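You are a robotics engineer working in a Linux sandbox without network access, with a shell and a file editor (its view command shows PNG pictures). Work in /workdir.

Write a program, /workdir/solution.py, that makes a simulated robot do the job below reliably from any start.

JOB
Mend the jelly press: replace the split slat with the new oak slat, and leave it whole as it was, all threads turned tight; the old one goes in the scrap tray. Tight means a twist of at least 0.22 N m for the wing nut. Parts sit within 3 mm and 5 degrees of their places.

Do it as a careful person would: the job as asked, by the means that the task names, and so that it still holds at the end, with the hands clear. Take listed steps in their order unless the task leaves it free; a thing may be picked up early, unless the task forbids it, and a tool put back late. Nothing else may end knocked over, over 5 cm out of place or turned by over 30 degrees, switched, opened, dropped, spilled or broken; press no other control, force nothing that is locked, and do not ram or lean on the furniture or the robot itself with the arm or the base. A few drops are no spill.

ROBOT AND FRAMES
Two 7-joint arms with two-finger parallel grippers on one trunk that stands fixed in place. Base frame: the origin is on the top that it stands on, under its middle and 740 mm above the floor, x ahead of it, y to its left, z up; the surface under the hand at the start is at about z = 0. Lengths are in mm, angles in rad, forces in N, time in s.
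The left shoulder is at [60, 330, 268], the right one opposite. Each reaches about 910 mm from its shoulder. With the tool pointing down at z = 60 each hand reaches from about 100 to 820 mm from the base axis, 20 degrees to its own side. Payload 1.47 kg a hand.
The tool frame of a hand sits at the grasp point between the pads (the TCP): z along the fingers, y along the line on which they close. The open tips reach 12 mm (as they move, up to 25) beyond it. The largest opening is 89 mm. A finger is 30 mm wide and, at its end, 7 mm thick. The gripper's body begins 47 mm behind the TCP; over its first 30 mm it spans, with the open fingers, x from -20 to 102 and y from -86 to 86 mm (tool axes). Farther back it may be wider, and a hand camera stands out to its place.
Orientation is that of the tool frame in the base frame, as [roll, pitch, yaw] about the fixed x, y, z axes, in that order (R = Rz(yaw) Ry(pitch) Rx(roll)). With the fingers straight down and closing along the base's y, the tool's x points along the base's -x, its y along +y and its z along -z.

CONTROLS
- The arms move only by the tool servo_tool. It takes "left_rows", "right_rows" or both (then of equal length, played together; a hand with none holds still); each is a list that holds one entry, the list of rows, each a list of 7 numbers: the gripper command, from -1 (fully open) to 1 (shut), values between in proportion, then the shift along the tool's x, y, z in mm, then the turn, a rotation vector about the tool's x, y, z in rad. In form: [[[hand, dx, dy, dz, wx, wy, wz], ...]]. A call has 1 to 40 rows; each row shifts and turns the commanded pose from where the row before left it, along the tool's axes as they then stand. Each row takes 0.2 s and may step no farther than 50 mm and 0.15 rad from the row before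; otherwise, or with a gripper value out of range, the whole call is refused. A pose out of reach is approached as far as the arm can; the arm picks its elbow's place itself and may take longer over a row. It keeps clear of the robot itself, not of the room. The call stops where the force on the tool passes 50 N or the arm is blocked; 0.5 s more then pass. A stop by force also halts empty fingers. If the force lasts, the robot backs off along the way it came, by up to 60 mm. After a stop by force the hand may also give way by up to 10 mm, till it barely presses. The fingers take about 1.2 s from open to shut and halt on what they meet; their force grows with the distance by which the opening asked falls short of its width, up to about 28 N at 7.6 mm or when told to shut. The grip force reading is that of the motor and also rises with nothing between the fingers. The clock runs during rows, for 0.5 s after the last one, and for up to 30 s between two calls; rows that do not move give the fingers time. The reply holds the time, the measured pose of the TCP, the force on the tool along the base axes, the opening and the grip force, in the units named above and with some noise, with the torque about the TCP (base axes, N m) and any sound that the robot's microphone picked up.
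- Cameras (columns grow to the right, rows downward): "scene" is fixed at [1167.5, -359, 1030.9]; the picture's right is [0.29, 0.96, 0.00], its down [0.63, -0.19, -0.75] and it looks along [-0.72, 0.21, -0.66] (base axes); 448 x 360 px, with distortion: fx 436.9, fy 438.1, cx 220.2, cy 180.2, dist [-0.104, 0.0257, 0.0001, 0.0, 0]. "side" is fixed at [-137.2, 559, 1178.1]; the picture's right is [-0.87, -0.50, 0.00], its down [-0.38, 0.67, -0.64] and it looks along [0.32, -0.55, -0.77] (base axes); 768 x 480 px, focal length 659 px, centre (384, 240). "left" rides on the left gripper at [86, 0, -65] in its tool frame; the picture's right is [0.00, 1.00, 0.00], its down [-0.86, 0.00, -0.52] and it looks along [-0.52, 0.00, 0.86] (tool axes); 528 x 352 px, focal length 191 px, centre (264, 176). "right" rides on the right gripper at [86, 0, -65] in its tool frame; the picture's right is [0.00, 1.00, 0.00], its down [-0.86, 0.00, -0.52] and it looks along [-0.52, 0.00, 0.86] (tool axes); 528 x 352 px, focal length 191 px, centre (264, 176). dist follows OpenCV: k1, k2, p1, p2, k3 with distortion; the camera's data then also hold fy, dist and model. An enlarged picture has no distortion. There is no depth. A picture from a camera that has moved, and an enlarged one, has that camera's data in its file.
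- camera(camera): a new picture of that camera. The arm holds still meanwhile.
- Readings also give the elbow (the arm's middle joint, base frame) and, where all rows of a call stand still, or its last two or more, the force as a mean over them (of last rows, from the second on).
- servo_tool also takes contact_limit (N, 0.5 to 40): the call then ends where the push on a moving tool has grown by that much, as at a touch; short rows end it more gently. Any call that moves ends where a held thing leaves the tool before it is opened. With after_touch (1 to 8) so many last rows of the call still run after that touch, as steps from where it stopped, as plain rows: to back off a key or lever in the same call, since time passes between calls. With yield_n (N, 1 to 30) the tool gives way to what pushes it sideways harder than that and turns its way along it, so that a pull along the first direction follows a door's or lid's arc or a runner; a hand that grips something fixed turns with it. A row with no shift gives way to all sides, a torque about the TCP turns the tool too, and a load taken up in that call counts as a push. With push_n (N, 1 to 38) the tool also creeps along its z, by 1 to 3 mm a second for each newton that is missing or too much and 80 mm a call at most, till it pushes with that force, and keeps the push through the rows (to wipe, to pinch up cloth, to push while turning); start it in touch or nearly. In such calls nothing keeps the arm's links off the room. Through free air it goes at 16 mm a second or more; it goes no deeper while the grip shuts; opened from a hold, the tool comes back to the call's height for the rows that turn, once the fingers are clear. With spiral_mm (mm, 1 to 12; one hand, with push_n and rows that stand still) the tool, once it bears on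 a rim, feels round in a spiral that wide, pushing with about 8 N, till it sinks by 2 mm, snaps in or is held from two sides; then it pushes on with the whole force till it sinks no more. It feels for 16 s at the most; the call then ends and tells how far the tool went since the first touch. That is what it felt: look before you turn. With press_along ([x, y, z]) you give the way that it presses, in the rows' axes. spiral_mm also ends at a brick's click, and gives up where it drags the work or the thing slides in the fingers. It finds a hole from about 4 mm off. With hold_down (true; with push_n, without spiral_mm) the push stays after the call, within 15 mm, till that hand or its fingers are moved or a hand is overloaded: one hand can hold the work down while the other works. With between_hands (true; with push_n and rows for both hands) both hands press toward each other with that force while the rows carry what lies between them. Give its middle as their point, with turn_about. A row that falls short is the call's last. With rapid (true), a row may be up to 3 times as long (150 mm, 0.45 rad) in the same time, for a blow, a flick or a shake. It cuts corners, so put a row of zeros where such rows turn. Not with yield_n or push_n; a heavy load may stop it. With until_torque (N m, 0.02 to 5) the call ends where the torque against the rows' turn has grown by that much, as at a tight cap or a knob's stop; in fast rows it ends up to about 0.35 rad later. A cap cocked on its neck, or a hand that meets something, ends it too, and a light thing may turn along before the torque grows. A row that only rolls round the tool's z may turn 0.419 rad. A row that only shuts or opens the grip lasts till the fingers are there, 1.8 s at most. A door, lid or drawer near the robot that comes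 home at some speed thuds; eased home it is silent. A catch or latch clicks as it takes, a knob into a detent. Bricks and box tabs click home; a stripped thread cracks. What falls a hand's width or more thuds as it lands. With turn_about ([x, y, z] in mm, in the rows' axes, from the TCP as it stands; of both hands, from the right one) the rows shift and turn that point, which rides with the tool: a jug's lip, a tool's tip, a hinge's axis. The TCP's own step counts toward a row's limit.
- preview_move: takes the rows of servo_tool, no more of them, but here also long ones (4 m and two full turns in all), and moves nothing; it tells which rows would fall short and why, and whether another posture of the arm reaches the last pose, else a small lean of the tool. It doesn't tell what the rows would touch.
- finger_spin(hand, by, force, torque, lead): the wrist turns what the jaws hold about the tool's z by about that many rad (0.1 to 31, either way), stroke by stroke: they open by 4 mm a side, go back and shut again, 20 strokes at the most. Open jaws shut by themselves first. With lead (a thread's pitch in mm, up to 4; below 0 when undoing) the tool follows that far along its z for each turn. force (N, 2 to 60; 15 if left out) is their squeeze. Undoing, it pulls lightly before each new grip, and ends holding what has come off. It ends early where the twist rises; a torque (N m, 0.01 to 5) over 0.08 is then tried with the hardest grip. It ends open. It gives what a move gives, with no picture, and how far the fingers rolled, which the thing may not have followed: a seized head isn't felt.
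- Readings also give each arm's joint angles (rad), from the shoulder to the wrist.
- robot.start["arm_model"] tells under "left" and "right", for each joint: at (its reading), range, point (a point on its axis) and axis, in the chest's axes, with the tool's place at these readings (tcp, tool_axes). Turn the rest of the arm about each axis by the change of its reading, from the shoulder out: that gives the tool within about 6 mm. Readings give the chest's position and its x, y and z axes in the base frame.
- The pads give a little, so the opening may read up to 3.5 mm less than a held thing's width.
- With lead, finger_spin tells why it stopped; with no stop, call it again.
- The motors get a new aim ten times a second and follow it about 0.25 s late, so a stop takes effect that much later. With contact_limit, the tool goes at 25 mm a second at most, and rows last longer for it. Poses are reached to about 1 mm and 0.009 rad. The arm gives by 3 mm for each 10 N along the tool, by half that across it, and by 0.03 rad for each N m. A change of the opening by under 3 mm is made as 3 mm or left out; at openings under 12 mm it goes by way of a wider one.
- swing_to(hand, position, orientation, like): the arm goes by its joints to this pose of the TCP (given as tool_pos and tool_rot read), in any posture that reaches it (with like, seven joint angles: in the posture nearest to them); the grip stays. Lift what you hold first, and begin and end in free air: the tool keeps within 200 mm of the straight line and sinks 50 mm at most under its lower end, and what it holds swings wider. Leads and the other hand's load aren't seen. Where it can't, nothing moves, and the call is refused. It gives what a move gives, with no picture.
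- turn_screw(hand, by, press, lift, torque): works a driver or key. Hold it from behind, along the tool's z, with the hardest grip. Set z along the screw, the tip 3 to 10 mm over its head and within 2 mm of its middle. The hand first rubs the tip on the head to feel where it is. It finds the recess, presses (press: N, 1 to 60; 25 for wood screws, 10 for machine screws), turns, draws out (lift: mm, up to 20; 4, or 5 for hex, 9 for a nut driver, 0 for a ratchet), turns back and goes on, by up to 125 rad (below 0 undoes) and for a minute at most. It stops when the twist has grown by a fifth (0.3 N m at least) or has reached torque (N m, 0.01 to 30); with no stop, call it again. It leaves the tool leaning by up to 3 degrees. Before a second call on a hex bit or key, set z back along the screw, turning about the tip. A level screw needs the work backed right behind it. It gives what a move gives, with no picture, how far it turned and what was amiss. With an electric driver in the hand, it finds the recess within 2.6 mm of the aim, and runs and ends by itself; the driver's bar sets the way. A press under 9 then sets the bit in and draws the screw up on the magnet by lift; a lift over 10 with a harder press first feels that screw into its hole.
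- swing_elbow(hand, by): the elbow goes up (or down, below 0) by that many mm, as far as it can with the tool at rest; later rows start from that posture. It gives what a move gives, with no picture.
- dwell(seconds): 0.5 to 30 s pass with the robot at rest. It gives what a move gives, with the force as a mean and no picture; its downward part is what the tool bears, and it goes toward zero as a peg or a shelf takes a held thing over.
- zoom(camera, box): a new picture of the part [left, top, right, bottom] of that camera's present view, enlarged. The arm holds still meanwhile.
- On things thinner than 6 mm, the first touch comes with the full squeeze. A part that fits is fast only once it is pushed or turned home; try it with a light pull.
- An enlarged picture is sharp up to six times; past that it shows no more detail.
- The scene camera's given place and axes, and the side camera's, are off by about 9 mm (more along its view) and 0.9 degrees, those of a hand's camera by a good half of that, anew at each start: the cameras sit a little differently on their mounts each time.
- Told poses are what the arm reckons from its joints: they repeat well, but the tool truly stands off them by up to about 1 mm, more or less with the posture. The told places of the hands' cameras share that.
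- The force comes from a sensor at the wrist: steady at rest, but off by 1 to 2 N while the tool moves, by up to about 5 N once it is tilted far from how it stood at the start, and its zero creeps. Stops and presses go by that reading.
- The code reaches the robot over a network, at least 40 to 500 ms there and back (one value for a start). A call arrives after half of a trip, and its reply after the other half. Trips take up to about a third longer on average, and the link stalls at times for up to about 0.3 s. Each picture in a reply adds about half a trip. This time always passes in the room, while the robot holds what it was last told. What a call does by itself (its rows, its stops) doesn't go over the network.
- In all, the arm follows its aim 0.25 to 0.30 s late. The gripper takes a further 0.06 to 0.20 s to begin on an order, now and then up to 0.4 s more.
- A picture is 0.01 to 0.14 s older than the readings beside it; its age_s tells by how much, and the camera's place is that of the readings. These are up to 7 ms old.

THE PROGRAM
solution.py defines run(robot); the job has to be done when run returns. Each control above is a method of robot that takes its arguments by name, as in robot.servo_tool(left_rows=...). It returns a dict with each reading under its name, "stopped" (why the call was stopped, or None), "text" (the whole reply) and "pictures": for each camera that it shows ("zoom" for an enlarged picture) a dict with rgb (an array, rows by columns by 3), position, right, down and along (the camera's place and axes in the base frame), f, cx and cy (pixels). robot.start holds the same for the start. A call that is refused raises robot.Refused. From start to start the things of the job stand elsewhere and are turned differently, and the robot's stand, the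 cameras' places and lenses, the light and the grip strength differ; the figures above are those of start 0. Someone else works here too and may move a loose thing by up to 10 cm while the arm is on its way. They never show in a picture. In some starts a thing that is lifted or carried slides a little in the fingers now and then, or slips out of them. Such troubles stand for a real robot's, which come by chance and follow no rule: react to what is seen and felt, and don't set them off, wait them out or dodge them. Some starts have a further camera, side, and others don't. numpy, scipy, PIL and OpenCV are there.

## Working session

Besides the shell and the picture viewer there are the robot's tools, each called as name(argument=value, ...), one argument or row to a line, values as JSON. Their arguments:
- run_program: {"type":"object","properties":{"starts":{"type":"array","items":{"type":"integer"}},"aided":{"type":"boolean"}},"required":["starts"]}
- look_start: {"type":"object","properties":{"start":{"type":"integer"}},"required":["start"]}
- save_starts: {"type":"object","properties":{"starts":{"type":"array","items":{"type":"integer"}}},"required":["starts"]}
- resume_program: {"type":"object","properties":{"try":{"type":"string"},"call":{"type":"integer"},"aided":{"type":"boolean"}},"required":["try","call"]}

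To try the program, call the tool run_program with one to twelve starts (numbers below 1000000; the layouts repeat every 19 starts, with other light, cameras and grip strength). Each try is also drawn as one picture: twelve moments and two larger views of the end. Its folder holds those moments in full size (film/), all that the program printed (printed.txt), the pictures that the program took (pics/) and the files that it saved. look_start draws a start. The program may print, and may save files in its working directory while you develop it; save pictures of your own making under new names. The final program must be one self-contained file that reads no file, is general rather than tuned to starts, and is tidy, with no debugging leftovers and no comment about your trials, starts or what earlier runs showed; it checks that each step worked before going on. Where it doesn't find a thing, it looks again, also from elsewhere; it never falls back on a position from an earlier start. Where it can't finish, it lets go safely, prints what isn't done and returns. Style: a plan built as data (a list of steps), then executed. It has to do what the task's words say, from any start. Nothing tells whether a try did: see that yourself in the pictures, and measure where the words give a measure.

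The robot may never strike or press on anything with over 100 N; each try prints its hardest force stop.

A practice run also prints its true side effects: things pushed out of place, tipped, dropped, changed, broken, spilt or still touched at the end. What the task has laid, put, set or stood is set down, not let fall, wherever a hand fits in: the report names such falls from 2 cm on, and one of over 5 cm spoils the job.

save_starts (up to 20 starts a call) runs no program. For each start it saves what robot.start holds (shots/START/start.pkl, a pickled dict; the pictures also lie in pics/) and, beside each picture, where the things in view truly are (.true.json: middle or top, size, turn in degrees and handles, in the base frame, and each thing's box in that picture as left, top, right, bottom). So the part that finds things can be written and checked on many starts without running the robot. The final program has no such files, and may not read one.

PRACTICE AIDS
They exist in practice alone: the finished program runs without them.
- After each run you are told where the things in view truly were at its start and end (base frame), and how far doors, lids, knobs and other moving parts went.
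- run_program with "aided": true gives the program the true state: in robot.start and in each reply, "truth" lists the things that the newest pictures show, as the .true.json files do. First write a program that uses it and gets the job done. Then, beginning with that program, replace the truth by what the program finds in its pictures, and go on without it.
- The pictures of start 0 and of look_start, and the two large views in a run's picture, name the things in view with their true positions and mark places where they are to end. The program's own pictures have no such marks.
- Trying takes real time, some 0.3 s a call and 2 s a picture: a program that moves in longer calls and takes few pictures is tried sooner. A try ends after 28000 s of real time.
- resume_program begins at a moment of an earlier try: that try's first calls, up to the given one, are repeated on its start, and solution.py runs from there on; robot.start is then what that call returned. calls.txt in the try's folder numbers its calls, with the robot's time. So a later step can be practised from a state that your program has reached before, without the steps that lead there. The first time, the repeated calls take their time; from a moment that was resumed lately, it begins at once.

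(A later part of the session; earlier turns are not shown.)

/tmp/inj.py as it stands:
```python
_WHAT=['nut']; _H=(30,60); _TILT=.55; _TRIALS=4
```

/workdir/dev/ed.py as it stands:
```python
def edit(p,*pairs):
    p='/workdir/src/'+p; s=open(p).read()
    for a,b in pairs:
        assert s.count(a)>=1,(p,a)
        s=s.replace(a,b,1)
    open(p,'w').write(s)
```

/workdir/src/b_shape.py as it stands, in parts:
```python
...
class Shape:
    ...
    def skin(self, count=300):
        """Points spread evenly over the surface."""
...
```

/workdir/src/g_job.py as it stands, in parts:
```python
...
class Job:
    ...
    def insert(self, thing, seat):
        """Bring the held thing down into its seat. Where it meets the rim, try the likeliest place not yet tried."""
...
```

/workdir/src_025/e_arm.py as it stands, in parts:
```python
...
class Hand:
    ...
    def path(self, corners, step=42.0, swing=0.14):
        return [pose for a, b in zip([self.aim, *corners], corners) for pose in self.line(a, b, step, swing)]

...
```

run_program(
  starts=[51,53,65,67,68,69],
  aided=true,
)

```text
start 51: the program crashed; ended at 184 s after 99 calls; force stops 0; side effects: jp nut1 is still touched; picture: runs/034_start51/film.png
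truly, at the start (base frame, mm): jelly press base middle [316.0, 100.0, 109.0], turned -94.0 degrees; oak slat middle [274.0, -272.0, 52.0], turned -93.0 degrees; oak slat middle [277.0, 75.0, 68.0], turned -58.0 degrees; oak slat middle [299.0, 57.0, 68.0], turned -22.0 degrees; oak slat middle [327.0, 55.0, 68.0], turned 14.0 degrees; oak slat middle [351.0, 70.0, 68.0], turned 50.0 degrees; oak slat middle [362.0, 97.0, 68.0], turned 86.0 degrees; oak slat middle [355.0, 124.0, 68.0], turned 122.0 degrees; oak slat middle [305.0, 145.0, 68.0], turned -166.0 degrees; oak slat middle [281.0, 129.0, 68.0], turned -130.0 degrees; cage hoop middle [316.0, 100.0, 104.0], turned -94.0 degrees; filling collar middle [316.0, 100.0, 123.0], turned -94.0 degrees; press yoke middle [316.0, 100.0, 183.0], turned -94.0 degrees; wing nut middle [322.0, 187.0, 202.0], turned -94.0 degrees; wing nut middle [310.0, 13.0, 202.0], turned -94.0 degrees; split slat middle [270.0, 103.0, 68.0], turned -94.0 degrees
truly, at the end (base frame, mm): jelly press base middle [316.0, 100.0, 109.0], turned -94.0 degrees; oak slat middle [274.0, -272.0, 52.0], turned -93.0 degrees; oak slat middle [327.0, 55.0, 68.0], turned 14.0 degrees; oak slat middle [351.0, 70.0, 68.0], turned 50.0 degrees; oak slat middle [362.0, 97.0, 68.0], turned 86.0 degrees; oak slat middle [355.0, 124.0, 68.0], turned 122.0 degrees; oak slat middle [305.0, 144.0, 68.0], turned -166.0 degrees; oak slat middle [281.0, 129.0, 68.0], turned -130.0 degrees; cage hoop middle [316.0, 100.0, 104.0], turned -94.0 degrees; filling collar middle [316.0, 100.0, 123.0], turned -94.0 degrees; press yoke middle [316.0, 100.0, 183.0], turned -94.0 degrees; wing nut middle [322.0, 186.0, 202.0], turned -94.0 degrees; wing nut middle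 [311.0, 13.0, 225.0], turned -93.0 degrees; split slat middle [270.0, 103.0, 68.0], turned -94.0 degrees; scrap tray inside top [367.0, -232.0, 16.0], turned 79.0 degrees; press board middle [343.0, -75.0, 14.0], turned -93.0 degrees
Traceback (most recent call last):
  File "solution.py", line 1783, in run
    try: _run(r)
         ~~~~^^^
  File "solution.py", line 1700, in run
    action(*arguments)
    ~~~~~~^^^^^^^^^^^^
  File "solution.py", line 1770, in step
    action(*a)
    ~~~~~~^^^^
  File "solution.py", line 1795, in bring
    return _bring(self,thing,deliver)
  File "solution.py", line 1641, in bring
    deliver(thing)
    ~~~~~~~^^^^^^^
  File "solution.py", line 1445, in park
    place = next((place for place in places if self.can_travel(place @ rest @ inverse(thing.local))), None)
  File "solution.py", line 1445, in <genexpr>
    place = next((place for place in places if self.can_travel(place @ rest @ inverse(thing.local))), None)
                                     ^^^^^^
  File "solution.py", line 1427, in parking_places
    kept, offered = cKDTree(self.room_to_keep(thing)), []
                            ~~~~~~~~~~~~~~~~~^^^^^^^
  File "solution.py", line 1396, in room_to_keep
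    tools = [*self.tray_poses()[:1], *(slat.pose @ grip.pose for grip in self.grips_for(slat)[:1])]
                                                                         ~~~~~~~~~~~~~~^^^^^^
  File "solution.py", line 1278, in grips_for
    points = hand_points(grip.opening, tilt > 0.2)
  File "solution.py", line 290, in hand_points
    return np.vstack([corners, shape.skin(1200), *[joints.skin(500)] * leaning])
                                                  ~~~~~~~~~~~~~~~~~~~^~~~~~~~~
TypeError: can't multiply sequence by non-int of type 'numpy.bool'

start 53: the program crashed; ended at 176 s after 96 calls; force stops 0; side effects: jp nut1 is still touched; picture: runs/034_start53/film.png
truly, at the start (base frame, mm): jelly press base middle [318.0, 62.0, 109.0], turned -143.0 degrees; oak slat middle [244.0, -305.0, 52.0], turned -91.0 degrees; oak slat middle [274.0, 76.0, 68.0], turned -107.0 degrees; oak slat middle [274.0, 47.0, 68.0], turned -71.0 degrees; oak slat middle [291.0, 24.0, 68.0], turned -35.0 degrees; oak slat middle [319.0, 16.0, 68.0], turned 1.0 degrees; oak slat middle [345.0, 25.0, 68.0], turned 37.0 degrees; oak slat middle [361.0, 77.0, 68.0], turned 109.0 degrees; oak slat middle [344.0, 100.0, 68.0], turned 145.0 degrees; oak slat middle [317.0, 108.0, 68.0], turned -179.0 degrees; cage hoop middle [318.0, 62.0, 104.0], turned -143.0 degrees; filling collar middle [318.0, 62.0, 123.0], turned -143.0 degrees; press yoke middle [318.0, 62.0, 183.0], turned -143.0 degrees; wing nut middle [387.0, 114.0, 202.0], turned -143.0 degrees; wing nut middle [248.0, 10.0, 202.0], turned -143.0 degrees; split slat middle [290.0, 99.0, 68.0], turned -143.0 degrees
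truly, at the end (base frame, mm): jelly press base middle [318.0, 62.0, 109.0], turned -143.0 degrees; oak slat middle [244.0, -305.0, 52.0], turned -91.0 degrees; oak slat middle [274.0, 76.0, 68.0], turned -107.0 degrees; oak slat middle [274.0, 47.0, 68.0], turned -71.0 degrees; oak slat middle [291.0, 25.0, 68.0], turned -35.0 degrees; oak slat middle [319.0, 16.0, 68.0], turned 1.0 degrees; oak slat middle [345.0, 26.0, 68.0], turned 37.0 degrees; cage hoop middle [318.0, 62.0, 104.0], turned -143.0 degrees; filling collar middle [318.0, 62.0, 123.0], turned -143.0 degrees; press yoke middle [318.0, 62.0, 183.0], turned -143.0 degrees; wing nut middle [387.0, 115.0, 202.0], turned -143.0 degrees; wing nut middle [249.0, 11.0, 226.0], turned -142.0 degrees; scrap tray inside top [354.0, -291.0, 16.0], turned -92.0 degrees; press board middle [307.0, -105.0, 14.0], turned -91.0 degrees; scrap tray middle [354.0, -291.0, 25.0], turned -92.0 degrees
Traceback (most recent call last):
  File "solution.py", line 1783, in run
    try: _run(r)
         ~~~~^^^
  File "solution.py", line 1700, in run
    action(*arguments)
    ~~~~~~^^^^^^^^^^^^
  File "solution.py", line 1770, in step
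    action(*a)
    ~~~~~~^^^^
  File "solution.py", line 1795, in bring
    return _bring(self,thing,deliver)
  File "solution.py", line 1641, in bring
    deliver(thing)
    ~~~~~~~^^^^^^^
  File "solution.py", line 1445, in park
    place = next((place for place in places if self.can_travel(place @ rest @ inverse(thing.local))), None)
  File "solution.py", line 1445, in <genexpr>
    place = next((place for place in places if self.can_travel(place @ rest @ inverse(thing.local))), None)
                                     ^^^^^^
  File "solution.py", line 1427, in parking_places
    kept, offered = cKDTree(self.room_to_keep(thing)), []
                            ~~~~~~~~~~~~~~~~~^^^^^^^
  File "solution.py", line 1396, in room_to_keep
    tools = [*self.tray_poses()[:1], *(slat.pose @ grip.pose for grip in self.grips_for(slat)[:1])]
                                                                         ~~~~~~~~~~~~~~^^^^^^
  File "solution.py", line 1278, in grips_for
    points = hand_points(grip.opening, tilt > 0.2)
  File "solution.py", line 290, in hand_points
    return np.vstack([corners, shape.skin(1200), *[joints.skin(500)] * leaning])
                                                  ~~~~~~~~~~~~~~~~~~~^~~~~~~~~
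TypeError: can't multiply sequence by non-int of type 'numpy.bool'

start 65: the program crashed; ended at 195 s after 105 calls; force stops 0; side effects: jp nut1 is still touched; picture: runs/034_start65/film.png
truly, at the start (base frame, mm): jelly press base middle [289.0, 125.0, 109.0], turned -118.0 degrees; oak slat middle [202.0, -123.0, 52.0], turned -99.0 degrees; oak slat middle [243.0, 119.0, 68.0], turned -82.0 degrees; oak slat middle [281.0, 80.0, 68.0], turned -10.0 degrees; oak slat middle [309.0, 84.0, 68.0], turned 26.0 degrees; oak slat middle [329.0, 103.0, 68.0], turned 62.0 degrees; oak slat middle [335.0, 131.0, 68.0], turned 98.0 degrees; oak slat middle [322.0, 157.0, 68.0], turned 134.0 degrees; oak slat middle [297.0, 171.0, 68.0], turned 170.0 degrees; oak slat middle [269.0, 167.0, 68.0], turned -154.0 degrees; cage hoop middle [289.0, 125.0, 104.0], turned -118.0 degrees; filling collar middle [289.0, 125.0, 123.0], turned -118.0 degrees; press yoke middle [289.0, 125.0, 183.0], turned -118.0 degrees; wing nut middle [330.0, 202.0, 202.0], turned -118.0 degrees; wing nut middle [247.0, 49.0, 202.0], turned -118.0 degrees; split slat middle [249.0, 147.0, 68.0], turned -118.0 degrees
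truly, at the end (base frame, mm): jelly press base middle [289.0, 125.0, 109.0], turned -118.0 degrees; oak slat middle [202.0, -123.0, 52.0], turned -99.0 degrees; oak slat middle [243.0, 119.0, 68.0], turned -82.0 degrees; oak slat middle [256.0, 93.0, 68.0], turned -46.0 degrees; oak slat middle [281.0, 79.0, 68.0], turned -10.0 degrees; oak slat middle [309.0, 83.0, 68.0], turned 26.0 degrees; oak slat middle [329.0, 103.0, 68.0], turned 62.0 degrees; oak slat middle [334.0, 131.0, 68.0], turned 98.0 degrees; oak slat middle [322.0, 156.0, 68.0], turned 134.0 degrees; oak slat middle [297.0, 170.0, 68.0], turned 170.0 degrees; oak slat middle [269.0, 166.0, 68.0], turned -154.0 degrees; cage hoop middle [289.0, 125.0, 104.0], turned -118.0 degrees; filling collar middle [289.0, 125.0, 123.0], turned -118.0 degrees; press yoke middle [289.0, 125.0, 183.0], turned -118.0 degrees; wing nut middle [330.0, 201.0, 202.0], turned -118.0 degrees; wing nut middle [248.0, 47.0, 226.0], turned 70.0 degrees
Traceback (most recent call last):
  File "solution.py", line 1783, in run
    try: _run(r)
         ~~~~^^^
  File "solution.py", line 1700, in run
    action(*arguments)
    ~~~~~~^^^^^^^^^^^^
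  File "solution.py", line 1770, in step
    action(*a)
    ~~~~~~^^^^
  File "solution.py", line 1795, in bring
    return _bring(self,thing,deliver)
  File "solution.py", line 1641, in bring
    deliver(thing)
    ~~~~~~~^^^^^^^
  File "solution.py", line 1445, in park
    place = next((place for place in places if self.can_travel(place @ rest @ inverse(thing.local))), None)
  File "solution.py", line 1445, in <genexpr>
    place = next((place for place in places if self.can_travel(place @ rest @ inverse(thing.local))), None)
                                     ^^^^^^
  File "solution.py", line 1427, in parking_places
    kept, offered = cKDTree(self.room_to_keep(thing)), []
                            ~~~~~~~~~~~~~~~~~^^^^^^^
  File "solution.py", line 1396, in room_to_keep
    tools = [*self.tray_poses()[:1], *(slat.pose @ grip.pose for grip in self.grips_for(slat)[:1])]
                                                                         ~~~~~~~~~~~~~~^^^^^^
  File "solution.py", line 1278, in grips_for
    points = hand_points(grip.opening, tilt > 0.2)
  File "solution.py", line 290, in hand_points
    return np.vstack([corners, shape.skin(1200), *[joints.skin(500)] * leaning])
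                                                  ~~~~~~~~~~~~~~~~~~~^~~~~~~~~
TypeError: can't multiply sequence by non-int of type 'numpy.bool'

start 67: the program crashed; ended at 227 s after 114 calls; force stops 0; side effects: jp nut1 is still touched; picture: runs/034_start67/film.png
truly, at the start (base frame, mm): jelly press base middle [228.0, -81.0, 109.0], turned -65.0 degrees; oak slat middle [222.0, -375.0, 52.0], turned -87.0 degrees; oak slat middle [233.0, -127.0, 68.0], turned 7.0 degrees; oak slat middle [259.0, -115.0, 68.0], turned 43.0 degrees; oak slat middle [273.0, -90.0, 68.0], turned 79.0 degrees; oak slat middle [270.0, -62.0, 68.0], turned 115.0 degrees; oak slat middle [251.0, -41.0, 68.0], turned 151.0 degrees; oak slat middle [223.0, -35.0, 68.0], turned -173.0 degrees; oak slat middle [197.0, -47.0, 68.0], turned -137.0 degrees; oak slat middle [183.0, -72.0, 68.0], turned -101.0 degrees; cage hoop middle [228.0, -81.0, 104.0], turned -65.0 degrees; filling collar middle [228.0, -81.0, 123.0], turned -65.0 degrees; press yoke middle [228.0, -81.0, 183.0], turned -65.0 degrees; wing nut middle [192.0, -2.0, 202.0], turned -65.0 degrees; wing nut middle [264.0, -160.0, 202.0], turned -65.0 degrees; split slat middle [186.0, -100.0, 68.0], turned -65.0 degrees
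truly, at the end (base frame, mm): jelly press base middle [228.0, -81.0, 109.0], turned -66.0 degrees; oak slat middle [222.0, -375.0, 52.0], turned -87.0 degrees; oak slat middle [233.0, -127.0, 68.0], turned 6.0 degrees; oak slat middle [259.0, -115.0, 68.0], turned 42.0 degrees; oak slat middle [273.0, -90.0, 68.0], turned 78.0 degrees; oak slat middle [270.0, -62.0, 68.0], turned 114.0 degrees; oak slat middle [250.0, -41.0, 68.0], turned 150.0 degrees; oak slat middle [223.0, -35.0, 68.0], turned -174.0 degrees; oak slat middle [197.0, -47.0, 68.0], turned -138.0 degrees; oak slat middle [183.0, -72.0, 68.0], turned -102.0 degrees; cage hoop middle [228.0, -81.0, 104.0], turned -66.0 degrees; filling collar middle [228.0, -81.0, 123.0], turned -66.0 degrees; press yoke middle [228.0, -81.0, 183.0], turned -66.0 degrees; wing nut middle [192.0, -2.0, 202.0], turned -66.0 degrees; wing nut middle [263.0, -160.0, 227.0], turned 113.0 degrees; split slat middle [186.0, -100.0, 68.0], turned -66.0 degrees
Traceback (most recent call last):
  File "solution.py", line 1783, in run
    try: _run(r)
         ~~~~^^^
  File "solution.py", line 1700, in run
    action(*arguments)
    ~~~~~~^^^^^^^^^^^^
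  File "solution.py", line 1770, in step
    action(*a)
    ~~~~~~^^^^
  File "solution.py", line 1795, in bring
    return _bring(self,thing,deliver)
  File "solution.py", line 1641, in bring
    deliver(thing)
    ~~~~~~~^^^^^^^
  File "solution.py", line 1445, in park
    place = next((place for place in places if self.can_travel(place @ rest @ inverse(thing.local))), None)
  File "solution.py", line 1445, in <genexpr>
    place = next((place for place in places if self.can_travel(place @ rest @ inverse(thing.local))), None)
                                     ^^^^^^
  File "solution.py", line 1427, in parking_places
    kept, offered = cKDTree(self.room_to_keep(thing)), []
                            ~~~~~~~~~~~~~~~~~^^^^^^^
  File "solution.py", line 1396, in room_to_keep
    tools = [*self.tray_poses()[:1], *(slat.pose @ grip.pose for grip in self.grips_for(slat)[:1])]
                                                                         ~~~~~~~~~~~~~~^^^^^^
  File "solution.py", line 1278, in grips_for
    points = hand_points(grip.opening, tilt > 0.2)
  File "solution.py", line 290, in hand_points
    return np.vstack([corners, shape.skin(1200), *[joints.skin(500)] * leaning])
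                                                  ~~~~~~~~~~~~~~~~~~~^~~~~~~~~
TypeError: can't multiply sequence by non-int of type 'numpy.bool'

start 68: the program crashed; ended at 172 s after 101 calls; force stops 0; side effects: jp nut1 is still touched; picture: runs/034_start68/film.png
truly, at the start (base frame, mm): jelly press base middle [349.0, -18.0, 109.0], turned -72.0 degrees; oak slat middle [310.0, -172.0, 52.0], turned -90.0 degrees; oak slat middle [321.0, -55.0, 68.0], turned -36.0 degrees; oak slat middle [348.0, -64.0, 68.0], turned 0.0 degrees; oak slat middle [349.0, 28.0, 68.0], turned 180.0 degrees; oak slat middle [322.0, 19.0, 68.0], turned -144.0 degrees; oak slat middle [305.0, -4.0, 68.0], turned -108.0 degrees; cage hoop middle [349.0, -18.0, 104.0], turned -72.0 degrees; filling collar middle [349.0, -18.0, 123.0], turned -72.0 degrees; press yoke middle [349.0, -18.0, 183.0], turned -72.0 degrees; wing nut middle [322.0, 65.0, 202.0], turned -72.0 degrees; wing nut middle [375.0, -101.0, 202.0], turned -72.0 degrees; split slat middle [305.0, -32.0, 68.0], turned -72.0 degrees; scrap tray inside top [422.0, -233.0, 16.0], turned -90.0 degrees; scrap tray middle [422.0, -233.0, 25.0], turned -90.0 degrees; press board middle [369.0, 29.0, 14.0], turned -90.0 degrees
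truly, at the end (base frame, mm): jelly press base middle [348.0, -19.0, 109.0], turned -73.0 degrees; oak slat middle [310.0, -172.0, 52.0], turned -90.0 degrees; oak slat middle [349.0, 27.0, 68.0], turned 179.0 degrees; oak slat middle [322.0, 19.0, 68.0], turned -145.0 degrees; oak slat middle [305.0, -4.0, 68.0], turned -109.0 degrees; cage hoop middle [348.0, -19.0, 104.0], turned -73.0 degrees; filling collar middle [348.0, -19.0, 123.0], turned -73.0 degrees; press yoke middle [348.0, -19.0, 183.0], turned -73.0 degrees; wing nut middle [322.0, 64.0, 202.0], turned -72.0 degrees; wing nut middle [375.0, -102.0, 226.0], turned -72.0 degrees; split slat middle [305.0, -33.0, 68.0], turned -73.0 degrees; scrap tray inside top [422.0, -233.0, 16.0], turned -90.0 degrees; scrap tray middle [422.0, -233.0, 25.0], turned -90.0 degrees; press board middle [369.0, 28.0, 14.0], turned -90.0 degrees; press leaflet middle [620.0, -290.0, 133.0], turned -89.0 degrees
Traceback (most recent call last):
  File "solution.py", line 1783, in run
    try: _run(r)
         ~~~~^^^
  File "solution.py", line 1700, in run
    action(*arguments)
    ~~~~~~^^^^^^^^^^^^
  File "solution.py", line 1770, in step
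    action(*a)
    ~~~~~~^^^^
  File "solution.py", line 1795, in bring
    return _bring(self,thing,deliver)
  File "solution.py", line 1641, in bring
    deliver(thing)
    ~~~~~~~^^^^^^^
  File "solution.py", line 1445, in park
    place = next((place for place in places if self.can_travel(place @ rest @ inverse(thing.local))), None)
  File "solution.py", line 1445, in <genexpr>
    place = next((place for place in places if self.can_travel(place @ rest @ inverse(thing.local))), None)
                                     ^^^^^^
  File "solution.py", line 1427, in parking_places
    kept, offered = cKDTree(self.room_to_keep(thing)), []
                            ~~~~~~~~~~~~~~~~~^^^^^^^
  File "solution.py", line 1396, in room_to_keep
    tools = [*self.tray_poses()[:1], *(slat.pose @ grip.pose for grip in self.grips_for(slat)[:1])]
                                                                         ~~~~~~~~~~~~~~^^^^^^
  File "solution.py", line 1278, in grips_for
    points = hand_points(grip.opening, tilt > 0.2)
  File "solution.py", line 290, in hand_points
    return np.vstack([corners, shape.skin(1200), *[joints.skin(500)] * leaning])
                                                  ~~~~~~~~~~~~~~~~~~~^~~~~~~~~
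TypeError: can't multiply sequence by non-int of type 'numpy.bool'

start 69: the program crashed; ended at 180 s after 98 calls; force stops 0; side effects: jp nut1 is still touched; picture: runs/034_start69/film.png
truly, at the start (base frame, mm): jelly press base middle [275.0, 24.0, 109.0], turned -76.0 degrees; oak slat middle [271.0, -263.0, 52.0], turned -85.0 degrees; oak slat middle [246.0, -11.0, 68.0], turned -40.0 degrees; oak slat middle [272.0, -22.0, 68.0], turned -4.0 degrees; oak slat middle [318.0, 7.0, 68.0], turned 68.0 degrees; oak slat middle [320.0, 35.0, 68.0], turned 104.0 degrees; oak slat middle [305.0, 59.0, 68.0], turned 140.0 degrees; cage hoop middle [275.0, 24.0, 104.0], turned -76.0 degrees; filling collar middle [275.0, 24.0, 123.0], turned -76.0 degrees; press yoke middle [275.0, 24.0, 183.0], turned -76.0 degrees; wing nut middle [254.0, 108.0, 202.0], turned -76.0 degrees; wing nut middle [296.0, -60.0, 202.0], turned -76.0 degrees; split slat middle [230.0, 13.0, 68.0], turned -76.0 degrees; scrap tray inside top [372.0, -231.0, 16.0], turned 154.0 degrees; scrap tray middle [372.0, -231.0, 25.0], turned 154.0 degrees; press board middle [314.0, -59.0, 14.0], turned -85.0 degrees
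truly, at the end (base frame, mm): jelly press base middle [275.0, 24.0, 109.0], turned -76.0 degrees; oak slat middle [271.0, -263.0, 52.0], turned -85.0 degrees; oak slat middle [245.0, -12.0, 68.0], turned -40.0 degrees; oak slat middle [318.0, 6.0, 68.0], turned 68.0 degrees; oak slat middle [320.0, 35.0, 68.0], turned 104.0 degrees; oak slat middle [304.0, 59.0, 68.0], turned 140.0 degrees; cage hoop middle [275.0, 24.0, 104.0], turned -76.0 degrees; filling collar middle [275.0, 24.0, 123.0], turned -76.0 degrees; press yoke middle [275.0, 24.0, 183.0], turned -76.0 degrees; wing nut middle [254.0, 108.0, 202.0], turned -76.0 degrees; wing nut middle [297.0, -63.0, 226.0], turned -75.0 degrees; split slat middle [230.0, 13.0, 68.0], turned -76.0 degrees; scrap tray inside top [372.0, -231.0, 16.0], turned 154.0 degrees; press board middle [314.0, -59.0, 14.0], turned -85.0 degrees; scrap tray middle [372.0, -231.0, 25.0], turned 154.0 degrees
Traceback (most recent call last):
  File "solution.py", line 1783, in run
    try: _run(r)
         ~~~~^^^
  File "solution.py", line 1700, in run
    action(*arguments)
    ~~~~~~^^^^^^^^^^^^
  File "solution.py", line 1770, in step
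    action(*a)
    ~~~~~~^^^^
  File "solution.py", line 1795, in bring
    return _bring(self,thing,deliver)
  File "solution.py", line 1641, in bring
    deliver(thing)
    ~~~~~~~^^^^^^^
  File "solution.py", line 1445, in park
    place = next((place for place in places if self.can_travel(place @ rest @ inverse(thing.local))), None)
  File "solution.py", line 1445, in <genexpr>
    place = next((place for place in places if self.can_travel(place @ rest @ inverse(thing.local))), None)
                                     ^^^^^^
  File "solution.py", line 1427, in parking_places
    kept, offered = cKDTree(self.room_to_keep(thing)), []
                            ~~~~~~~~~~~~~~~~~^^^^^^^
  File "solution.py", line 1396, in room_to_keep
    tools = [*self.tray_poses()[:1], *(slat.pose @ grip.pose for grip in self.grips_for(slat)[:1])]
                                                                         ~~~~~~~~~~~~~~^^^^^^
  File "solution.py", line 1278, in grips_for
    points = hand_points(grip.opening, tilt > 0.2)
  File "solution.py", line 290, in hand_points
    return np.vstack([corners, shape.skin(1200), *[joints.skin(500)] * leaning])
                                                  ~~~~~~~~~~~~~~~~~~~^~~~~~~~~
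TypeError: can't multiply sequence by non-int of type 'numpy.bool'
```

```bash
cd /workdir; python - <<'E'
import sys; sys.path.insert(0,'dev')
from ed import edit
edit('c_parts.py',("*[joints.skin(500)] * leaning])","joints.skin(500 if leaning else 0)])"))
E
cat dev/t5.py | head -40; time python dev/t5.py 2>&1 | tail -8; ./build.sh dev/z_debug.py dev/h_drop.py /tmp/inj.py
```

```text
exec(open('/workdir/dev/lib.py').read())
import sys
class R:
    Refused=Exception
    def preview_move(s,**k): return {"text":"ok"}
def layout(s):
    f=f'/workdir/dev/lay_{s}.pkl'
    st=pickle.load(open(f'/workdir/shots/{s}/start.pkl','rb')); r=R(); r.start=st; job=Job(r); sc=job.scene
    if not os.path.exists(f):
        T={}
        for g in glob.glob(f'shots/{s}/**/*.true.json',recursive=True):
            d=json.load(open(g)); d=d if isinstance(d,list) else d.get('things',d)
            for t in d:
                if 'centre' in t and (t['name']!='oak slat' or t['centre'][2]<60): T[t['name']]=t
        P=[Picture(st['pictures'][c],np.eye(4)) for c in ('scene','side','right') if c in st['pictures']]
        ways=[standing(320,-30,0,-np.pi/2)@w for w in turns(BOARD.shape,12,np.pi/2)]
        b=best_fit(P[:1],BOARD.shape,scan(P[:1],BOARD.shape,ways,grid((150,220),12),12),ON_LEVEL,12); sc.board.put(b.pose)
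        tr=max((job.search(sc.tray,[p],job.board_places(),8) for p in P),key=lambda f:f.share)
        pose=lambda t:standing(*t['centre'][:2],12,deg(t['yaw']))
        pickle.dump((b.pose,tr.pose,pose(T['jelly press base']),pose(T['oak slat'])),open(f,'wb')); print('fit',s,b.share,tr.share,pp(b.pose),pp(tr.pose))
    b,tr,base,sl=pickle.load(open(f,'rb')); sc.board.put(b); sc.tray.put(tr); sc.base.put(base); sc.new_slat.put(sl); sc.holder.put(sl)
    return job
if __name__=='__main__':
  ims=[]
  for s in range(19):
    job=layout(s); sc=job.scene; t0=time.time(); out=[]
    for th in [*sc.nuts,sc.yoke,sc.collar,sc.hoop]:
        job.choose_grip(th); job.hand.aim=th.pose@th.grip.pose
        try: p=next(job.parking_places(th)); out.append((round(span(p,th.pose)),round(job.hand.distance(p@th.grip.pose)))); th.put(p)
        except StopIteration: out.append(None)
    H=Relief(sc,sc.apart_from(),0).heights[100:400,100:650]; n=[len(job.tray_poses())]
    for t in [sc.new_slat,sc.hoop,sc.collar,sc.yoke,*sc.nuts[::-1]]:
        n.append('ASKEW' if job.grips_for(t)[0].then else '.')
        if t in sc.seats: t.put(sc.seat_of(t),sc.base)
    print(s,max(o[0] for o in out),*n,'%.1fs'%(time.time()-t0),end=' | ')
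    im=np.dstack([np.clip(H*2+40*(H>0),0,255)]*3).astype(np.uint8); c=((job.room_to_keep(sc.yoke)[:1300,:2]-Relief.CORNER)/2-100).astype(int).clip(0,[299,549]); im[c[:,0],c[:,1],0]=255
    im=im[::-1,::-1].copy(); cv2.putText(im,str(s),(5,290),0,.8,(255,255,0),2); ims.append(cv2.resize(im,None,fx=.6,fy=.6,interpolation=cv2.INTER_AREA))
  sheet(ims,4)
0 521 2 . . . . . . 4.0s | 1 453 3 . . . . . . 2.5s | 2 475 5 . . . . . . 3.7s | 3 499 4 . . . . . . 6.9s | 4 527 7 . . . . . . 4.5s | 5 271 3 . . . . . . 3.0s | 6 390 6 . . . . . . 3.5s | 7 531 7 . . . . . . 4.5s | 8 448 4 . . . . . . 5.6s | 9 582 4 . . . . . . 6.3s | 10 317 7 . . . . . . 3.5s | 11 208 6 . . . . . . 3.3s | 12 501 6 . . . . . . 5.2s | 13 595 4 . . . . . . 3.6s | 14 517 5 . . . . . . 5.6s | 15 599 4 . . . . . . 3.6s | 16 219 3 . . . . . . 3.5s | 17 629 5 . . . . . . 4.5s | 18 217 7 . . . . . . 3.7s | 
real	1m23.298s
user	1m23.198s
sys	0m0.188s
```

run_program(
  starts=[51,53,65,67,69],
  aided=true,
)

```text
start 51: the program ran to its end; ended at 1419 s after 830 calls; force stops 0; side effects: none; picture: runs/035_start51/film.png
truly, at the start (base frame, mm): jelly press base middle [316.0, 100.0, 109.0], turned -94.0 degrees; oak slat middle [274.0, -272.0, 52.0], turned -93.0 degrees; oak slat middle [277.0, 75.0, 68.0], turned -58.0 degrees; oak slat middle [299.0, 57.0, 68.0], turned -22.0 degrees; oak slat middle [327.0, 55.0, 68.0], turned 14.0 degrees; oak slat middle [351.0, 70.0, 68.0], turned 50.0 degrees; oak slat middle [362.0, 97.0, 68.0], turned 86.0 degrees; oak slat middle [355.0, 124.0, 68.0], turned 122.0 degrees; oak slat middle [305.0, 145.0, 68.0], turned -166.0 degrees; oak slat middle [281.0, 129.0, 68.0], turned -130.0 degrees; cage hoop middle [316.0, 100.0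, 104.0], turned -94.0 degrees; filling collar middle [316.0, 100.0, 123.0], turned -94.0 degrees; press yoke middle [316.0, 100.0, 183.0], turned -94.0 degrees; wing nut middle [322.0, 187.0, 202.0], turned -94.0 degrees; wing nut middle [310.0, 13.0, 202.0], turned -94.0 degrees; split slat middle [270.0, 103.0, 68.0], turned -94.0 degrees
truly, at the end (base frame, mm): jelly press base middle [316.0, 100.0, 109.0], turned -94.0 degrees; oak slat middle [274.0, -272.0, 52.0], turned -93.0 degrees; oak slat middle [327.0, 55.0, 68.0], turned 14.0 degrees; oak slat middle [351.0, 70.0, 68.0], turned 50.0 degrees; oak slat middle [362.0, 97.0, 68.0], turned 86.0 degrees; oak slat middle [355.0, 124.0, 68.0], turned 122.0 degrees; oak slat middle [305.0, 144.0, 68.0], turned -166.0 degrees; oak slat middle [281.0, 129.0, 68.0], turned -130.0 degrees; cage hoop middle [316.0, 100.0, 104.0], turned -94.0 degrees; filling collar middle [316.0, 100.0, 123.0], turned -94.0 degrees; press yoke middle [316.0, 100.0, 183.0], turned -94.0 degrees; wing nut middle [322.0, 187.0, 202.0], turned -94.0 degrees; wing nut middle [378.0, -137.0, 20.0], turned 97.0 degrees; split slat middle [270.0, 103.0, 68.0], turned -94.0 degrees; scrap tray inside top [389.0, -207.0, 16.0], turned 101.0 degrees; scrap tray middle [389.0, -207.0, 25.0], turned 101.0 degrees
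second wing nut: it slipped out of the fingers
second wing nut: it slipped out of the fingers
second wing nut: something stood in the way
second wing nut: the fingers missed the second wing nut
second wing nut: it slipped out of the fingers
second wing nut: it slipped out of the fingers
second wing nut: the fingers missed the second wing nut
second wing nut: the fingers missed the second wing nut
second wing nut: the arm was held up on its way
second wing nut: it slipped out of the fingers
second wing nut: it slipped out of the fingers
second wing nut: the second wing nut did not stay where it was put
second wing nut: it slipped out of the fingers
second wing nut: the fingers met something beside the second wing nut
second wing nut: the fingers missed the second wing nut
second wing nut: the fingers met something beside the second wing nut
second wing nut: the fingers met something beside the second wing nut
second wing nut: the fingers met something beside the second wing nut
second wing nut: the fingers missed the second wing nut
second wing nut: the fingers missed the second wing nut
Stopped: the second wing nut could not be brought. Not done: trial 3

start 53: the program ran to its end; ended at 1096 s after 514 calls; force stops 0; side effects: none; picture: runs/035_start53/film.png
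truly, at the start (base frame, mm): jelly press base middle [318.0, 62.0, 109.0], turned -143.0 degrees; oak slat middle [244.0, -305.0, 52.0], turned -91.0 degrees; oak slat middle [274.0, 76.0, 68.0], turned -107.0 degrees; oak slat middle [274.0, 47.0, 68.0], turned -71.0 degrees; oak slat middle [291.0, 24.0, 68.0], turned -35.0 degrees; oak slat middle [319.0, 16.0, 68.0], turned 1.0 degrees; oak slat middle [345.0, 25.0, 68.0], turned 37.0 degrees; oak slat middle [361.0, 77.0, 68.0], turned 109.0 degrees; oak slat middle [344.0, 100.0, 68.0], turned 145.0 degrees; oak slat middle [317.0, 108.0, 68.0], turned -179.0 degrees; cage hoop middle [318.0, 62.0, 104.0], turned -143.0 degrees; filling collar middle [318.0, 62.0, 123.0], turned -143.0 degrees; press yoke middle [318.0, 62.0, 183.0], turned -143.0 degrees; wing nut middle [387.0, 114.0, 202.0], turned -143.0 degrees; wing nut middle [248.0, 10.0, 202.0], turned -143.0 degrees; split slat middle [290.0, 99.0, 68.0], turned -143.0 degrees
truly, at the end (base frame, mm): jelly press base middle [318.0, 62.0, 109.0], turned -143.0 degrees; oak slat middle [244.0, -305.0, 52.0], turned -91.0 degrees; oak slat middle [274.0, 76.0, 68.0], turned -107.0 degrees; oak slat middle [274.0, 47.0, 68.0], turned -71.0 degrees; oak slat middle [291.0, 25.0, 68.0], turned -35.0 degrees; oak slat middle [318.0, 16.0, 68.0], turned 1.0 degrees; oak slat middle [345.0, 26.0, 68.0], turned 37.0 degrees; cage hoop middle [318.0, 62.0, 104.0], turned -143.0 degrees; filling collar middle [318.0, 62.0, 123.0], turned -143.0 degrees; press yoke middle [318.0, 62.0, 183.0], turned -143.0 degrees; wing nut middle [387.0, 115.0, 202.0], turned -143.0 degrees; wing nut middle [337.0, -531.0, 8.0], turned -6.0 degrees; split slat middle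 [290.0, 99.0, 68.0], turned -143.0 degrees; scrap tray inside top [354.0, -291.0, 16.0], turned -92.0 degrees; press board middle [307.0, -105.0, 14.0], turned -91.0 degrees
second wing nut: it slipped out of the fingers
second wing nut: the fingers missed the second wing nut
second wing nut: it slipped out of the fingers
second wing nut: it slipped out of the fingers
second wing nut: it slipped out of the fingers
second wing nut: the fingers missed the second wing nut
second wing nut: the fingers met something beside the second wing nut
second wing nut: it slipped out of the fingers
Stopped: the second wing nut was not found. Not done: trial 2; trial 3

start 65: the program ran to its end; ended at 546 s after 290 calls; force stops 0; side effects: none; picture: runs/035_start65/film.png
truly, at the start (base frame, mm): jelly press base middle [289.0, 125.0, 109.0], turned -118.0 degrees; oak slat middle [202.0, -123.0, 52.0], turned -99.0 degrees; oak slat middle [243.0, 119.0, 68.0], turned -82.0 degrees; oak slat middle [281.0, 80.0, 68.0], turned -10.0 degrees; oak slat middle [309.0, 84.0, 68.0], turned 26.0 degrees; oak slat middle [329.0, 103.0, 68.0], turned 62.0 degrees; oak slat middle [335.0, 131.0, 68.0], turned 98.0 degrees; oak slat middle [322.0, 157.0, 68.0], turned 134.0 degrees; oak slat middle [297.0, 171.0, 68.0], turned 170.0 degrees; oak slat middle [269.0, 167.0, 68.0], turned -154.0 degrees; cage hoop middle [289.0, 125.0, 104.0], turned -118.0 degrees; filling collar middle [289.0, 125.0, 123.0], turned -118.0 degrees; press yoke middle [289.0, 125.0, 183.0], turned -118.0 degrees; wing nut middle [330.0, 202.0, 202.0], turned -118.0 degrees; wing nut middle [247.0, 49.0, 202.0], turned -118.0 degrees; split slat middle [249.0, 147.0, 68.0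], turned -118.0 degrees
truly, at the end (base frame, mm): jelly press base middle [289.0, 125.0, 109.0], turned -118.0 degrees; oak slat middle [197.0, -121.0, 52.0], turned -99.0 degrees; oak slat middle [243.0, 119.0, 68.0], turned -82.0 degrees; oak slat middle [255.0, 93.0, 68.0], turned -46.0 degrees; oak slat middle [280.0, 80.0, 68.0], turned -10.0 degrees; oak slat middle [309.0, 84.0, 68.0], turned 26.0 degrees; oak slat middle [329.0, 103.0, 68.0], turned 62.0 degrees; oak slat middle [334.0, 131.0, 68.0], turned 98.0 degrees; oak slat middle [322.0, 157.0, 68.0], turned 134.0 degrees; oak slat middle [297.0, 170.0, 68.0], turned 170.0 degrees; oak slat middle [269.0, 167.0, 68.0], turned -154.0 degrees; cage hoop middle [289.0, 125.0, 104.0], turned -118.0 degrees; filling collar middle [289.0, 125.0, 123.0], turned -118.0 degrees; press yoke middle [289.0, 125.0, 183.0], turned -118.0 degrees; wing nut middle [330.0, 202.0, 202.0], turned -118.0 degrees; wing nut middle [227.0, -81.0, 20.0], turned 54.0 degrees
second wing nut: it slipped out of the fingers
second wing nut: the second wing nut was not where it had been
second wing nut: the fingers met something beside the second wing nut
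second wing nut: the fingers met something beside the second wing nut
second wing nut: the fingers met something beside the second wing nut
second wing nut: the fingers met something beside the second wing nut
second wing nut: the fingers met something beside the second wing nut
second wing nut: the fingers met something beside the second wing nut
Stopped: the second wing nut could not be brought. Not done: trial 0; trial 1; trial 2; trial 3

start 67: the program ran to its end; ended at 693 s after 299 calls; force stops 0; side effects: none; picture: runs/035_start67/film.png
truly, at the start (base frame, mm): jelly press base middle [228.0, -81.0, 109.0], turned -65.0 degrees; oak slat middle [222.0, -375.0, 52.0], turned -87.0 degrees; oak slat middle [233.0, -127.0, 68.0], turned 7.0 degrees; oak slat middle [259.0, -115.0, 68.0], turned 43.0 degrees; oak slat middle [273.0, -90.0, 68.0], turned 79.0 degrees; oak slat middle [270.0, -62.0, 68.0], turned 115.0 degrees; oak slat middle [251.0, -41.0, 68.0], turned 151.0 degrees; oak slat middle [223.0, -35.0, 68.0], turned -173.0 degrees; oak slat middle [197.0, -47.0, 68.0], turned -137.0 degrees; oak slat middle [183.0, -72.0, 68.0], turned -101.0 degrees; cage hoop middle [228.0, -81.0, 104.0], turned -65.0 degrees; filling collar middle [228.0, -81.0, 123.0], turned -65.0 degrees; press yoke middle [228.0, -81.0, 183.0], turned -65.0 degrees; wing nut middle [192.0, -2.0, 202.0], turned -65.0 degrees; wing nut middle [264.0, -160.0, 202.0], turned -65.0 degrees; split slat middle [186.0, -100.0, 68.0], turned -65.0 degrees
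truly, at the end (base frame, mm): jelly press base middle [228.0, -81.0, 109.0], turned -66.0 degrees; oak slat middle [222.0, -375.0, 52.0], turned -87.0 degrees; oak slat middle [233.0, -127.0, 68.0], turned 6.0 degrees; oak slat middle [259.0, -115.0, 68.0], turned 42.0 degrees; oak slat middle [273.0, -90.0, 68.0], turned 78.0 degrees; oak slat middle [269.0, -62.0, 68.0], turned 114.0 degrees; oak slat middle [250.0, -41.0, 68.0], turned 150.0 degrees; oak slat middle [222.0, -35.0, 68.0], turned -174.0 degrees; oak slat middle [197.0, -47.0, 68.0], turned -138.0 degrees; oak slat middle [183.0, -72.0, 68.0], turned -102.0 degrees; cage hoop middle [228.0, -81.0, 104.0], turned -66.0 degrees; filling collar middle [228.0, -81.0, 123.0], turned -66.0 degrees; press yoke middle [227.0, -81.0, 183.0], turned -66.0 degrees; wing nut middle [192.0, -2.0, 202.0], turned -66.0 degrees; wing nut middle [336.0, 23.0, 20.0], turned -18.0 degrees; split slat middle [186.0, -100.0, 68.0], turned -66.0 degrees
second wing nut: something stood in the way
second wing nut: it slipped out of the fingers
second wing nut: it slipped out of the fingers
Stopped: the second wing nut was not found. Not done: trial 2; trial 3

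start 69: the program ran to its end; ended at 777 s after 319 calls; force stops 0; side effects: none; picture: runs/035_start69/film.png
truly, at the start (base frame, mm): jelly press base middle [275.0, 24.0, 109.0], turned -76.0 degrees; oak slat middle [271.0, -263.0, 52.0], turned -85.0 degrees; oak slat middle [246.0, -11.0, 68.0], turned -40.0 degrees; oak slat middle [272.0, -22.0, 68.0], turned -4.0 degrees; oak slat middle [318.0, 7.0, 68.0], turned 68.0 degrees; oak slat middle [320.0, 35.0, 68.0], turned 104.0 degrees; oak slat middle [305.0, 59.0, 68.0], turned 140.0 degrees; cage hoop middle [275.0, 24.0, 104.0], turned -76.0 degrees; filling collar middle [275.0, 24.0, 123.0], turned -76.0 degrees; press yoke middle [275.0, 24.0, 183.0], turned -76.0 degrees; wing nut middle [254.0, 108.0, 202.0], turned -76.0 degrees; wing nut middle [296.0, -60.0, 202.0], turned -76.0 degrees; split slat middle [230.0, 13.0, 68.0], turned -76.0 degrees; scrap tray inside top [372.0, -231.0, 16.0], turned 154.0 degrees; scrap tray middle [372.0, -231.0, 25.0], turned 154.0 degrees; press board middle [314.0, -59.0, 14.0], turned -85.0 degrees
truly, at the end (base frame, mm): jelly press base middle [275.0, 24.0, 109.0], turned -76.0 degrees; oak slat middle [271.0, -263.0, 52.0], turned -85.0 degrees; oak slat middle [245.0, -12.0, 68.0], turned -40.0 degrees; oak slat middle [272.0, -22.0, 68.0], turned -4.0 degrees; oak slat middle [299.0, -15.0, 68.0], turned 32.0 degrees; oak slat middle [318.0, 6.0, 68.0], turned 68.0 degrees; oak slat middle [320.0, 35.0, 68.0], turned 104.0 degrees; oak slat middle [305.0, 59.0, 68.0], turned 140.0 degrees; cage hoop middle [275.0, 24.0, 104.0], turned -76.0 degrees; filling collar middle [275.0, 24.0, 123.0], turned -76.0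 degrees; press yoke middle [275.0, 24.0, 183.0], turned -76.0 degrees; wing nut middle [254.0, 108.0, 202.0], turned -76.0 degrees; wing nut middle [437.0, 92.0, 18.0], turned -5.0 degrees; split slat middle [230.0, 12.0, 68.0], turned -76.0 degrees; scrap tray inside top [372.0, -231.0, 16.0], turned 154.0 degrees; scrap tray middle [372.0, -231.0, 25.0], turned 154.0 degrees
truly, parts that move: fruit cabinet fifth third drawer slides from 0 (shut) to 296 (open) mm: 0 at the start, 0 to 0 on the way, 0 at the end
second wing nut: it slipped out of the fingers
second wing nut: the fingers missed the second wing nut
second wing nut: the fingers missed the second wing nut
second wing nut: it slipped out of the fingers
Stopped: the second wing nut was not found. Not done: trial 1; trial 2; trial 3
```

```bash
cd /workdir; for s in 53 65 67 69; do echo == $s; grep -E "NOW wing nut \[[0-9., -]* [0-9][0-9]?\.0\]|FIT search_fallen|PRINT|RECOV" runs/035_start$s/log.txt | cut -c1-130 | grep -v "0.00/0.00" | uniq -f1 | head -36; done
```

```text
== 53
 124 PRINT second wing nut: it slipped out of the fingers
 132       NOW wing nut [408.0, -130.0, 20.0] -5.0 95
 132 FIT search_fallen second wing nut 0.64/0.58 321 col 0.83 [ 408.39 -140.56   20.69] y176.24 t94.43 d [15.64 19.4   8.69] 3.1s
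 151 PRINT second wing nut: the fingers missed the second wing nut
 260 RECOVERED
 275 PRINT second wing nut: it slipped out of the fingers
 310 RECOVERED
 325 PRINT second wing nut: it slipped out of the fingers
 333       NOW wing nut [316.0, -87.0, 20.0] -176.0 95
 333 FIT search_fallen second wing nut 0.61/0.54 344 col 0.78 [315.92 -74.9   18.75] y4.55 t94.00 d [-15.87 -11.33   6.75] 2.5s
 360 PRINT second wing nut: it slipped out of the fingers
 368       NOW wing nut [321.0, -115.0, 20.0] -150.0 95
 368 FIT search_fallen second wing nut 0.53/0.45 321 col 0.76 [ 327.62 -123.57   20.59] y-149.55 t93.78 d [-22.05  13.66   8.59] 4
 387 PRINT second wing nut: the fingers missed the second wing nut
 395       NOW wing nut [298.0, -121.0, 20.0] -76.0 119
 395 FIT search_fallen second wing nut 0.55/0.52 338 col 0.51 [ 308.23 -117.81   23.62] y-77.42 t119.70 d [-18.62   6.07   3.85] 2
 438 PRINT second wing nut: the fingers met something beside the second wing nut
 464 PRINT second wing nut: it slipped out of the fingers
 472       NOW wing nut [337.0, -531.0, 8.0] -6.0 95
 472 FIT search_fallen second wing nut 0.30/0.23 355 col 0.39 [ 333.41 -525.3     8.78] y93.53 t108.45 d [ -21.77 -131.83   -3.22]
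 476       NOW wing nut [337.0, -531.0, 8.0] -6.0 95
 476 FIT search_fallen second wing nut 0.34/0.21 304 col 0.50 [ 334.65 -524.17    7.74] y84.50 t91.03 d [ -20.53 -130.71   -4.26] 
 480       NOW wing nut [337.0, -531.0, 8.0] -6.0 95
 480 FIT search_fallen second wing nut 0.30/0.23 182 col 0.41 [ 263.22 -291.36   19.13] y-77.23 t111.37 d [-91.96 102.11   7.13] 1
 484       NOW wing nut [337.0, -531.0, 8.0] -6.0 95
 484 FIT search_fallen second wing nut 0.42/0.06 275 col 0.42 [ 429.33 -356.66   -7.99] y90.50 t90.16 d [ 74.15  36.8  -19.99] 1.7
 488       NOW wing nut [337.0, -531.0, 8.0] -6.0 95
 488 FIT search_fallen second wing nut 0.46/0.15 114 col 0.46 [355.37   6.02   6.74] y44.00 t12.94 d [  0.2  399.49  -5.26] 1.5s
 492       NOW wing nut [337.0, -531.0, 8.0] -6.0 95
 492 FIT search_fallen second wing nut 0.21/0.08 302 col 0.53 [ 119.75 -303.62    9.19] y120.31 t101.51 d [-235.43   89.84   -2.81
 496       NOW wing nut [337.0, -531.0, 8.0] -6.0 95
 496 FIT search_fallen second wing nut 0.38/0.32 175 col 0.50 [ 684.65 -103.35    5.15] y18.01 t97.13 d [329.48 290.11  -6.85] 1.5
 500       NOW wing nut [337.0, -531.0, 8.0] -6.0 95
 500 FIT search_fallen second wing nut 0.34/0.19 159 col 0.63 [66.33  5.32  8.73] y-64.57 t6.95 d [-288.84  398.78   -3.27] 1.5s
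 504       NOW wing nut [337.0, -531.0, 8.0] -6.0 95
 504 FIT search_fallen second wing nut 0.38/0.25 341 col 0.44 [323.31 220.06   3.26] y179.62 t90.88 d [-31.87 613.52  -8.74] 2.0s
== 65
 144 PRINT second wing nut: it slipped out of the fingers
 152       NOW wing nut [232.0, -82.0, 20.0] 47.0 119
 152 FIT search_fallen second wing nut 0.68/0.58 361 col 0.61 [225.03 -75.72  26.07] y46.40 t118.40 d [  8.05 -41.89  14.07] 2.8s
 165 PRINT second wing nut: the second wing nut was not where it had been
 186 PRINT second wing nut: the fingers met something beside the second wing nut
 221 FIT search_fallen new slat 0.75/0.66 181 col 1.00 [ 201.52 -125.32   13.41] y81.13 t8.18 d [-0.64 -1.55  0.78] 2.5s
 229 PRINT second wing nut: the fingers met something beside the second wing nut
 289 PRINT Stopped: the second wing nut could not be brought. Not done: trial 0; trial 1; trial 2; trial 3
== 67
 141 PRINT second wing nut: something stood in the way
 185 RECOVERED
 199 PRINT second wing nut: it slipped out of the fingers
 235 RECOVERED
 250 PRINT second wing nut: it slipped out of the fingers
 258       NOW wing nut [336.0, 23.0, 20.0] -18.0 95
 258 FIT search_fallen second wing nut 0.45/0.42 319 col 0.70 [339.06  32.44  20.82] y-19.41 t93.26 d [ -0.45 -12.87   8.82] 3.0s
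 262       NOW wing nut [336.0, 23.0, 20.0] -18.0 95
 262 FIT search_fallen second wing nut 0.45/0.41 328 col 0.64 [337.92  33.36  19.04] y-18.86 t93.58 d [ -1.6  -11.94   7.04] 2.6s
 266       NOW wing nut [336.0, 23.0, 20.0] -18.0 95
 266 FIT search_fallen second wing nut 0.43/0.35 358 col 0.76 [337.46  32.86  18.63] y-17.53 t92.27 d [ -2.05 -12.45   6.63] 2.3s
 270       NOW wing nut [336.0, 23.0, 20.0] -18.0 95
 270 FIT search_fallen second wing nut 0.32/0.17 340 col 0.35 [393.19 141.38  14.19] y-78.00 t74.74 d [53.68 96.07  2.19] 3.4s
 274       NOW wing nut [336.0, 23.0, 20.0] -18.0 95
 274 FIT search_fallen second wing nut 0.18/0.03 239 col 0.43 [393.85 -83.03   5.9 ] y65.74 t76.66 d [  54.34 -128.33   -6.1 ] 2.7
 278       NOW wing nut [336.0, 23.0, 20.0] -18.0 95
 278 FIT search_fallen second wing nut 0.31/0.22 337 col 0.67 [ 560.16 -107.12    9.19] y167.64 t96.66 d [ 220.64 -152.43   -2.81]
 282       NOW wing nut [336.0, 23.0, 20.0] -18.0 95
 282 FIT search_fallen second wing nut 0.33/0.11 146 col 0.36 [54.93 -4.1   4.77] y-93.50 t141.45 d [-284.59  -49.41   -7.23] 2.1s
 286       NOW wing nut [336.0, 23.0, 20.0] -18.0 95
 290 FIT search_fallen second wing nut 0.20/0.09 244 col 0.42 [ 399.9  -371.72   29.44] y86.03 t147.52 d [  60.39 -417.02   17.44]
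 294       NOW wing nut [336.0, 23.0, 20.0] -18.0 95
 298 PRINT Stopped: the second wing nut was not found. Not done: trial 2; trial 3
== 69
 140 PRINT second wing nut: it slipped out of the fingers
 148       NOW wing nut [373.0, -84.0, 20.0] -76.0 95
 148 FIT search_fallen second wing nut 0.61/0.56 315 col 0.85 [380.81 -82.33  20.26] y-75.23 t98.96 d [ -7.94 -15.33   8.26] 5.8s
 168 PRINT second wing nut: the fingers missed the second wing nut
 199       NOW wing nut [370.0, -116.0, 20.0] 25.0 95
 199 FIT search_fallen second wing nut 0.59/0.55 333 col 0.78 [ 362.06 -107.85   20.44] y26.10 t94.28 d [-17.8  -18.95   0.36] 3.3
 255 RECOVERED
 270 PRINT second wing nut: it slipped out of the fingers
 278       NOW wing nut [437.0, 92.0, 18.0] -5.0 58
 278 FIT search_fallen second wing nut 0.32/0.25 323 col 0.50 [426.38  90.86  22.69] y89.70 t151.58 d [15.07 -8.79 10.69] 3.8s
 282       NOW wing nut [437.0, 92.0, 18.0] -5.0 58
 282 FIT search_fallen second wing nut 0.38/0.22 328 col 0.51 [426.72 110.54   1.43] y90.55 t78.31 d [ 15.41  10.89 -10.57] 1.8s
 286       NOW wing nut [437.0, 92.0, 18.0] -5.0 58
 286 FIT search_fallen second wing nut 0.32/0.24 320 col 0.47 [420.13  90.31  33.05] y-94.63 t161.94 d [ 8.82 -9.34 21.05] 3.9s
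 290       NOW wing nut [437.0, 92.0, 18.0] -5.0 58
 290 FIT search_fallen second wing nut 0.36/0.28 385 col 0.59 [433.02  89.95  -4.41] y-0.85 t9.20 d [ 21.71  -9.7  -16.41] 2.4s
 294       NOW wing nut [437.0, 92.0, 18.0] -5.0 58
 294 FIT search_fallen second wing nut 0.31/0.03 288 col 0.45 [431.71  46.53   3.19] y90.07 t81.74 d [ 20.4  -53.11  -8.81] 2.8s
 298       NOW wing nut [437.0, 92.0, 18.0] -5.0 58
 298 FIT search_fallen second wing nut 0.31/0.26 353 col 0.51 [587.59 -56.56   7.66] y-178.17 t98.83 d [ 176.28 -156.2    -4.34] 1
 302       NOW wing nut [437.0, 92.0, 18.0] -5.0 58
 310 FIT search_fallen second wing nut 0.25/0.03 369 col 0.40 [ 463.44 -316.28    2.7 ] y-85.15 t6.09 d [  52.13 -415.92   -9.3 ] 
 314       NOW wing nut [437.0, 92.0, 18.0] -5.0 58
 314 FIT search_fallen second wing nut 0.36/0.03 344 col 0.33 [ 464.25 -299.84  -67.48] y93.37 t88.44 d [  52.94 -399.49  -79.48] 
 318       NOW wing nut [437.0, 92.0, 18.0] -5.0 58
 318 PRINT Stopped: the second wing nut was not found. Not done: trial 1; trial 2; trial 3
```

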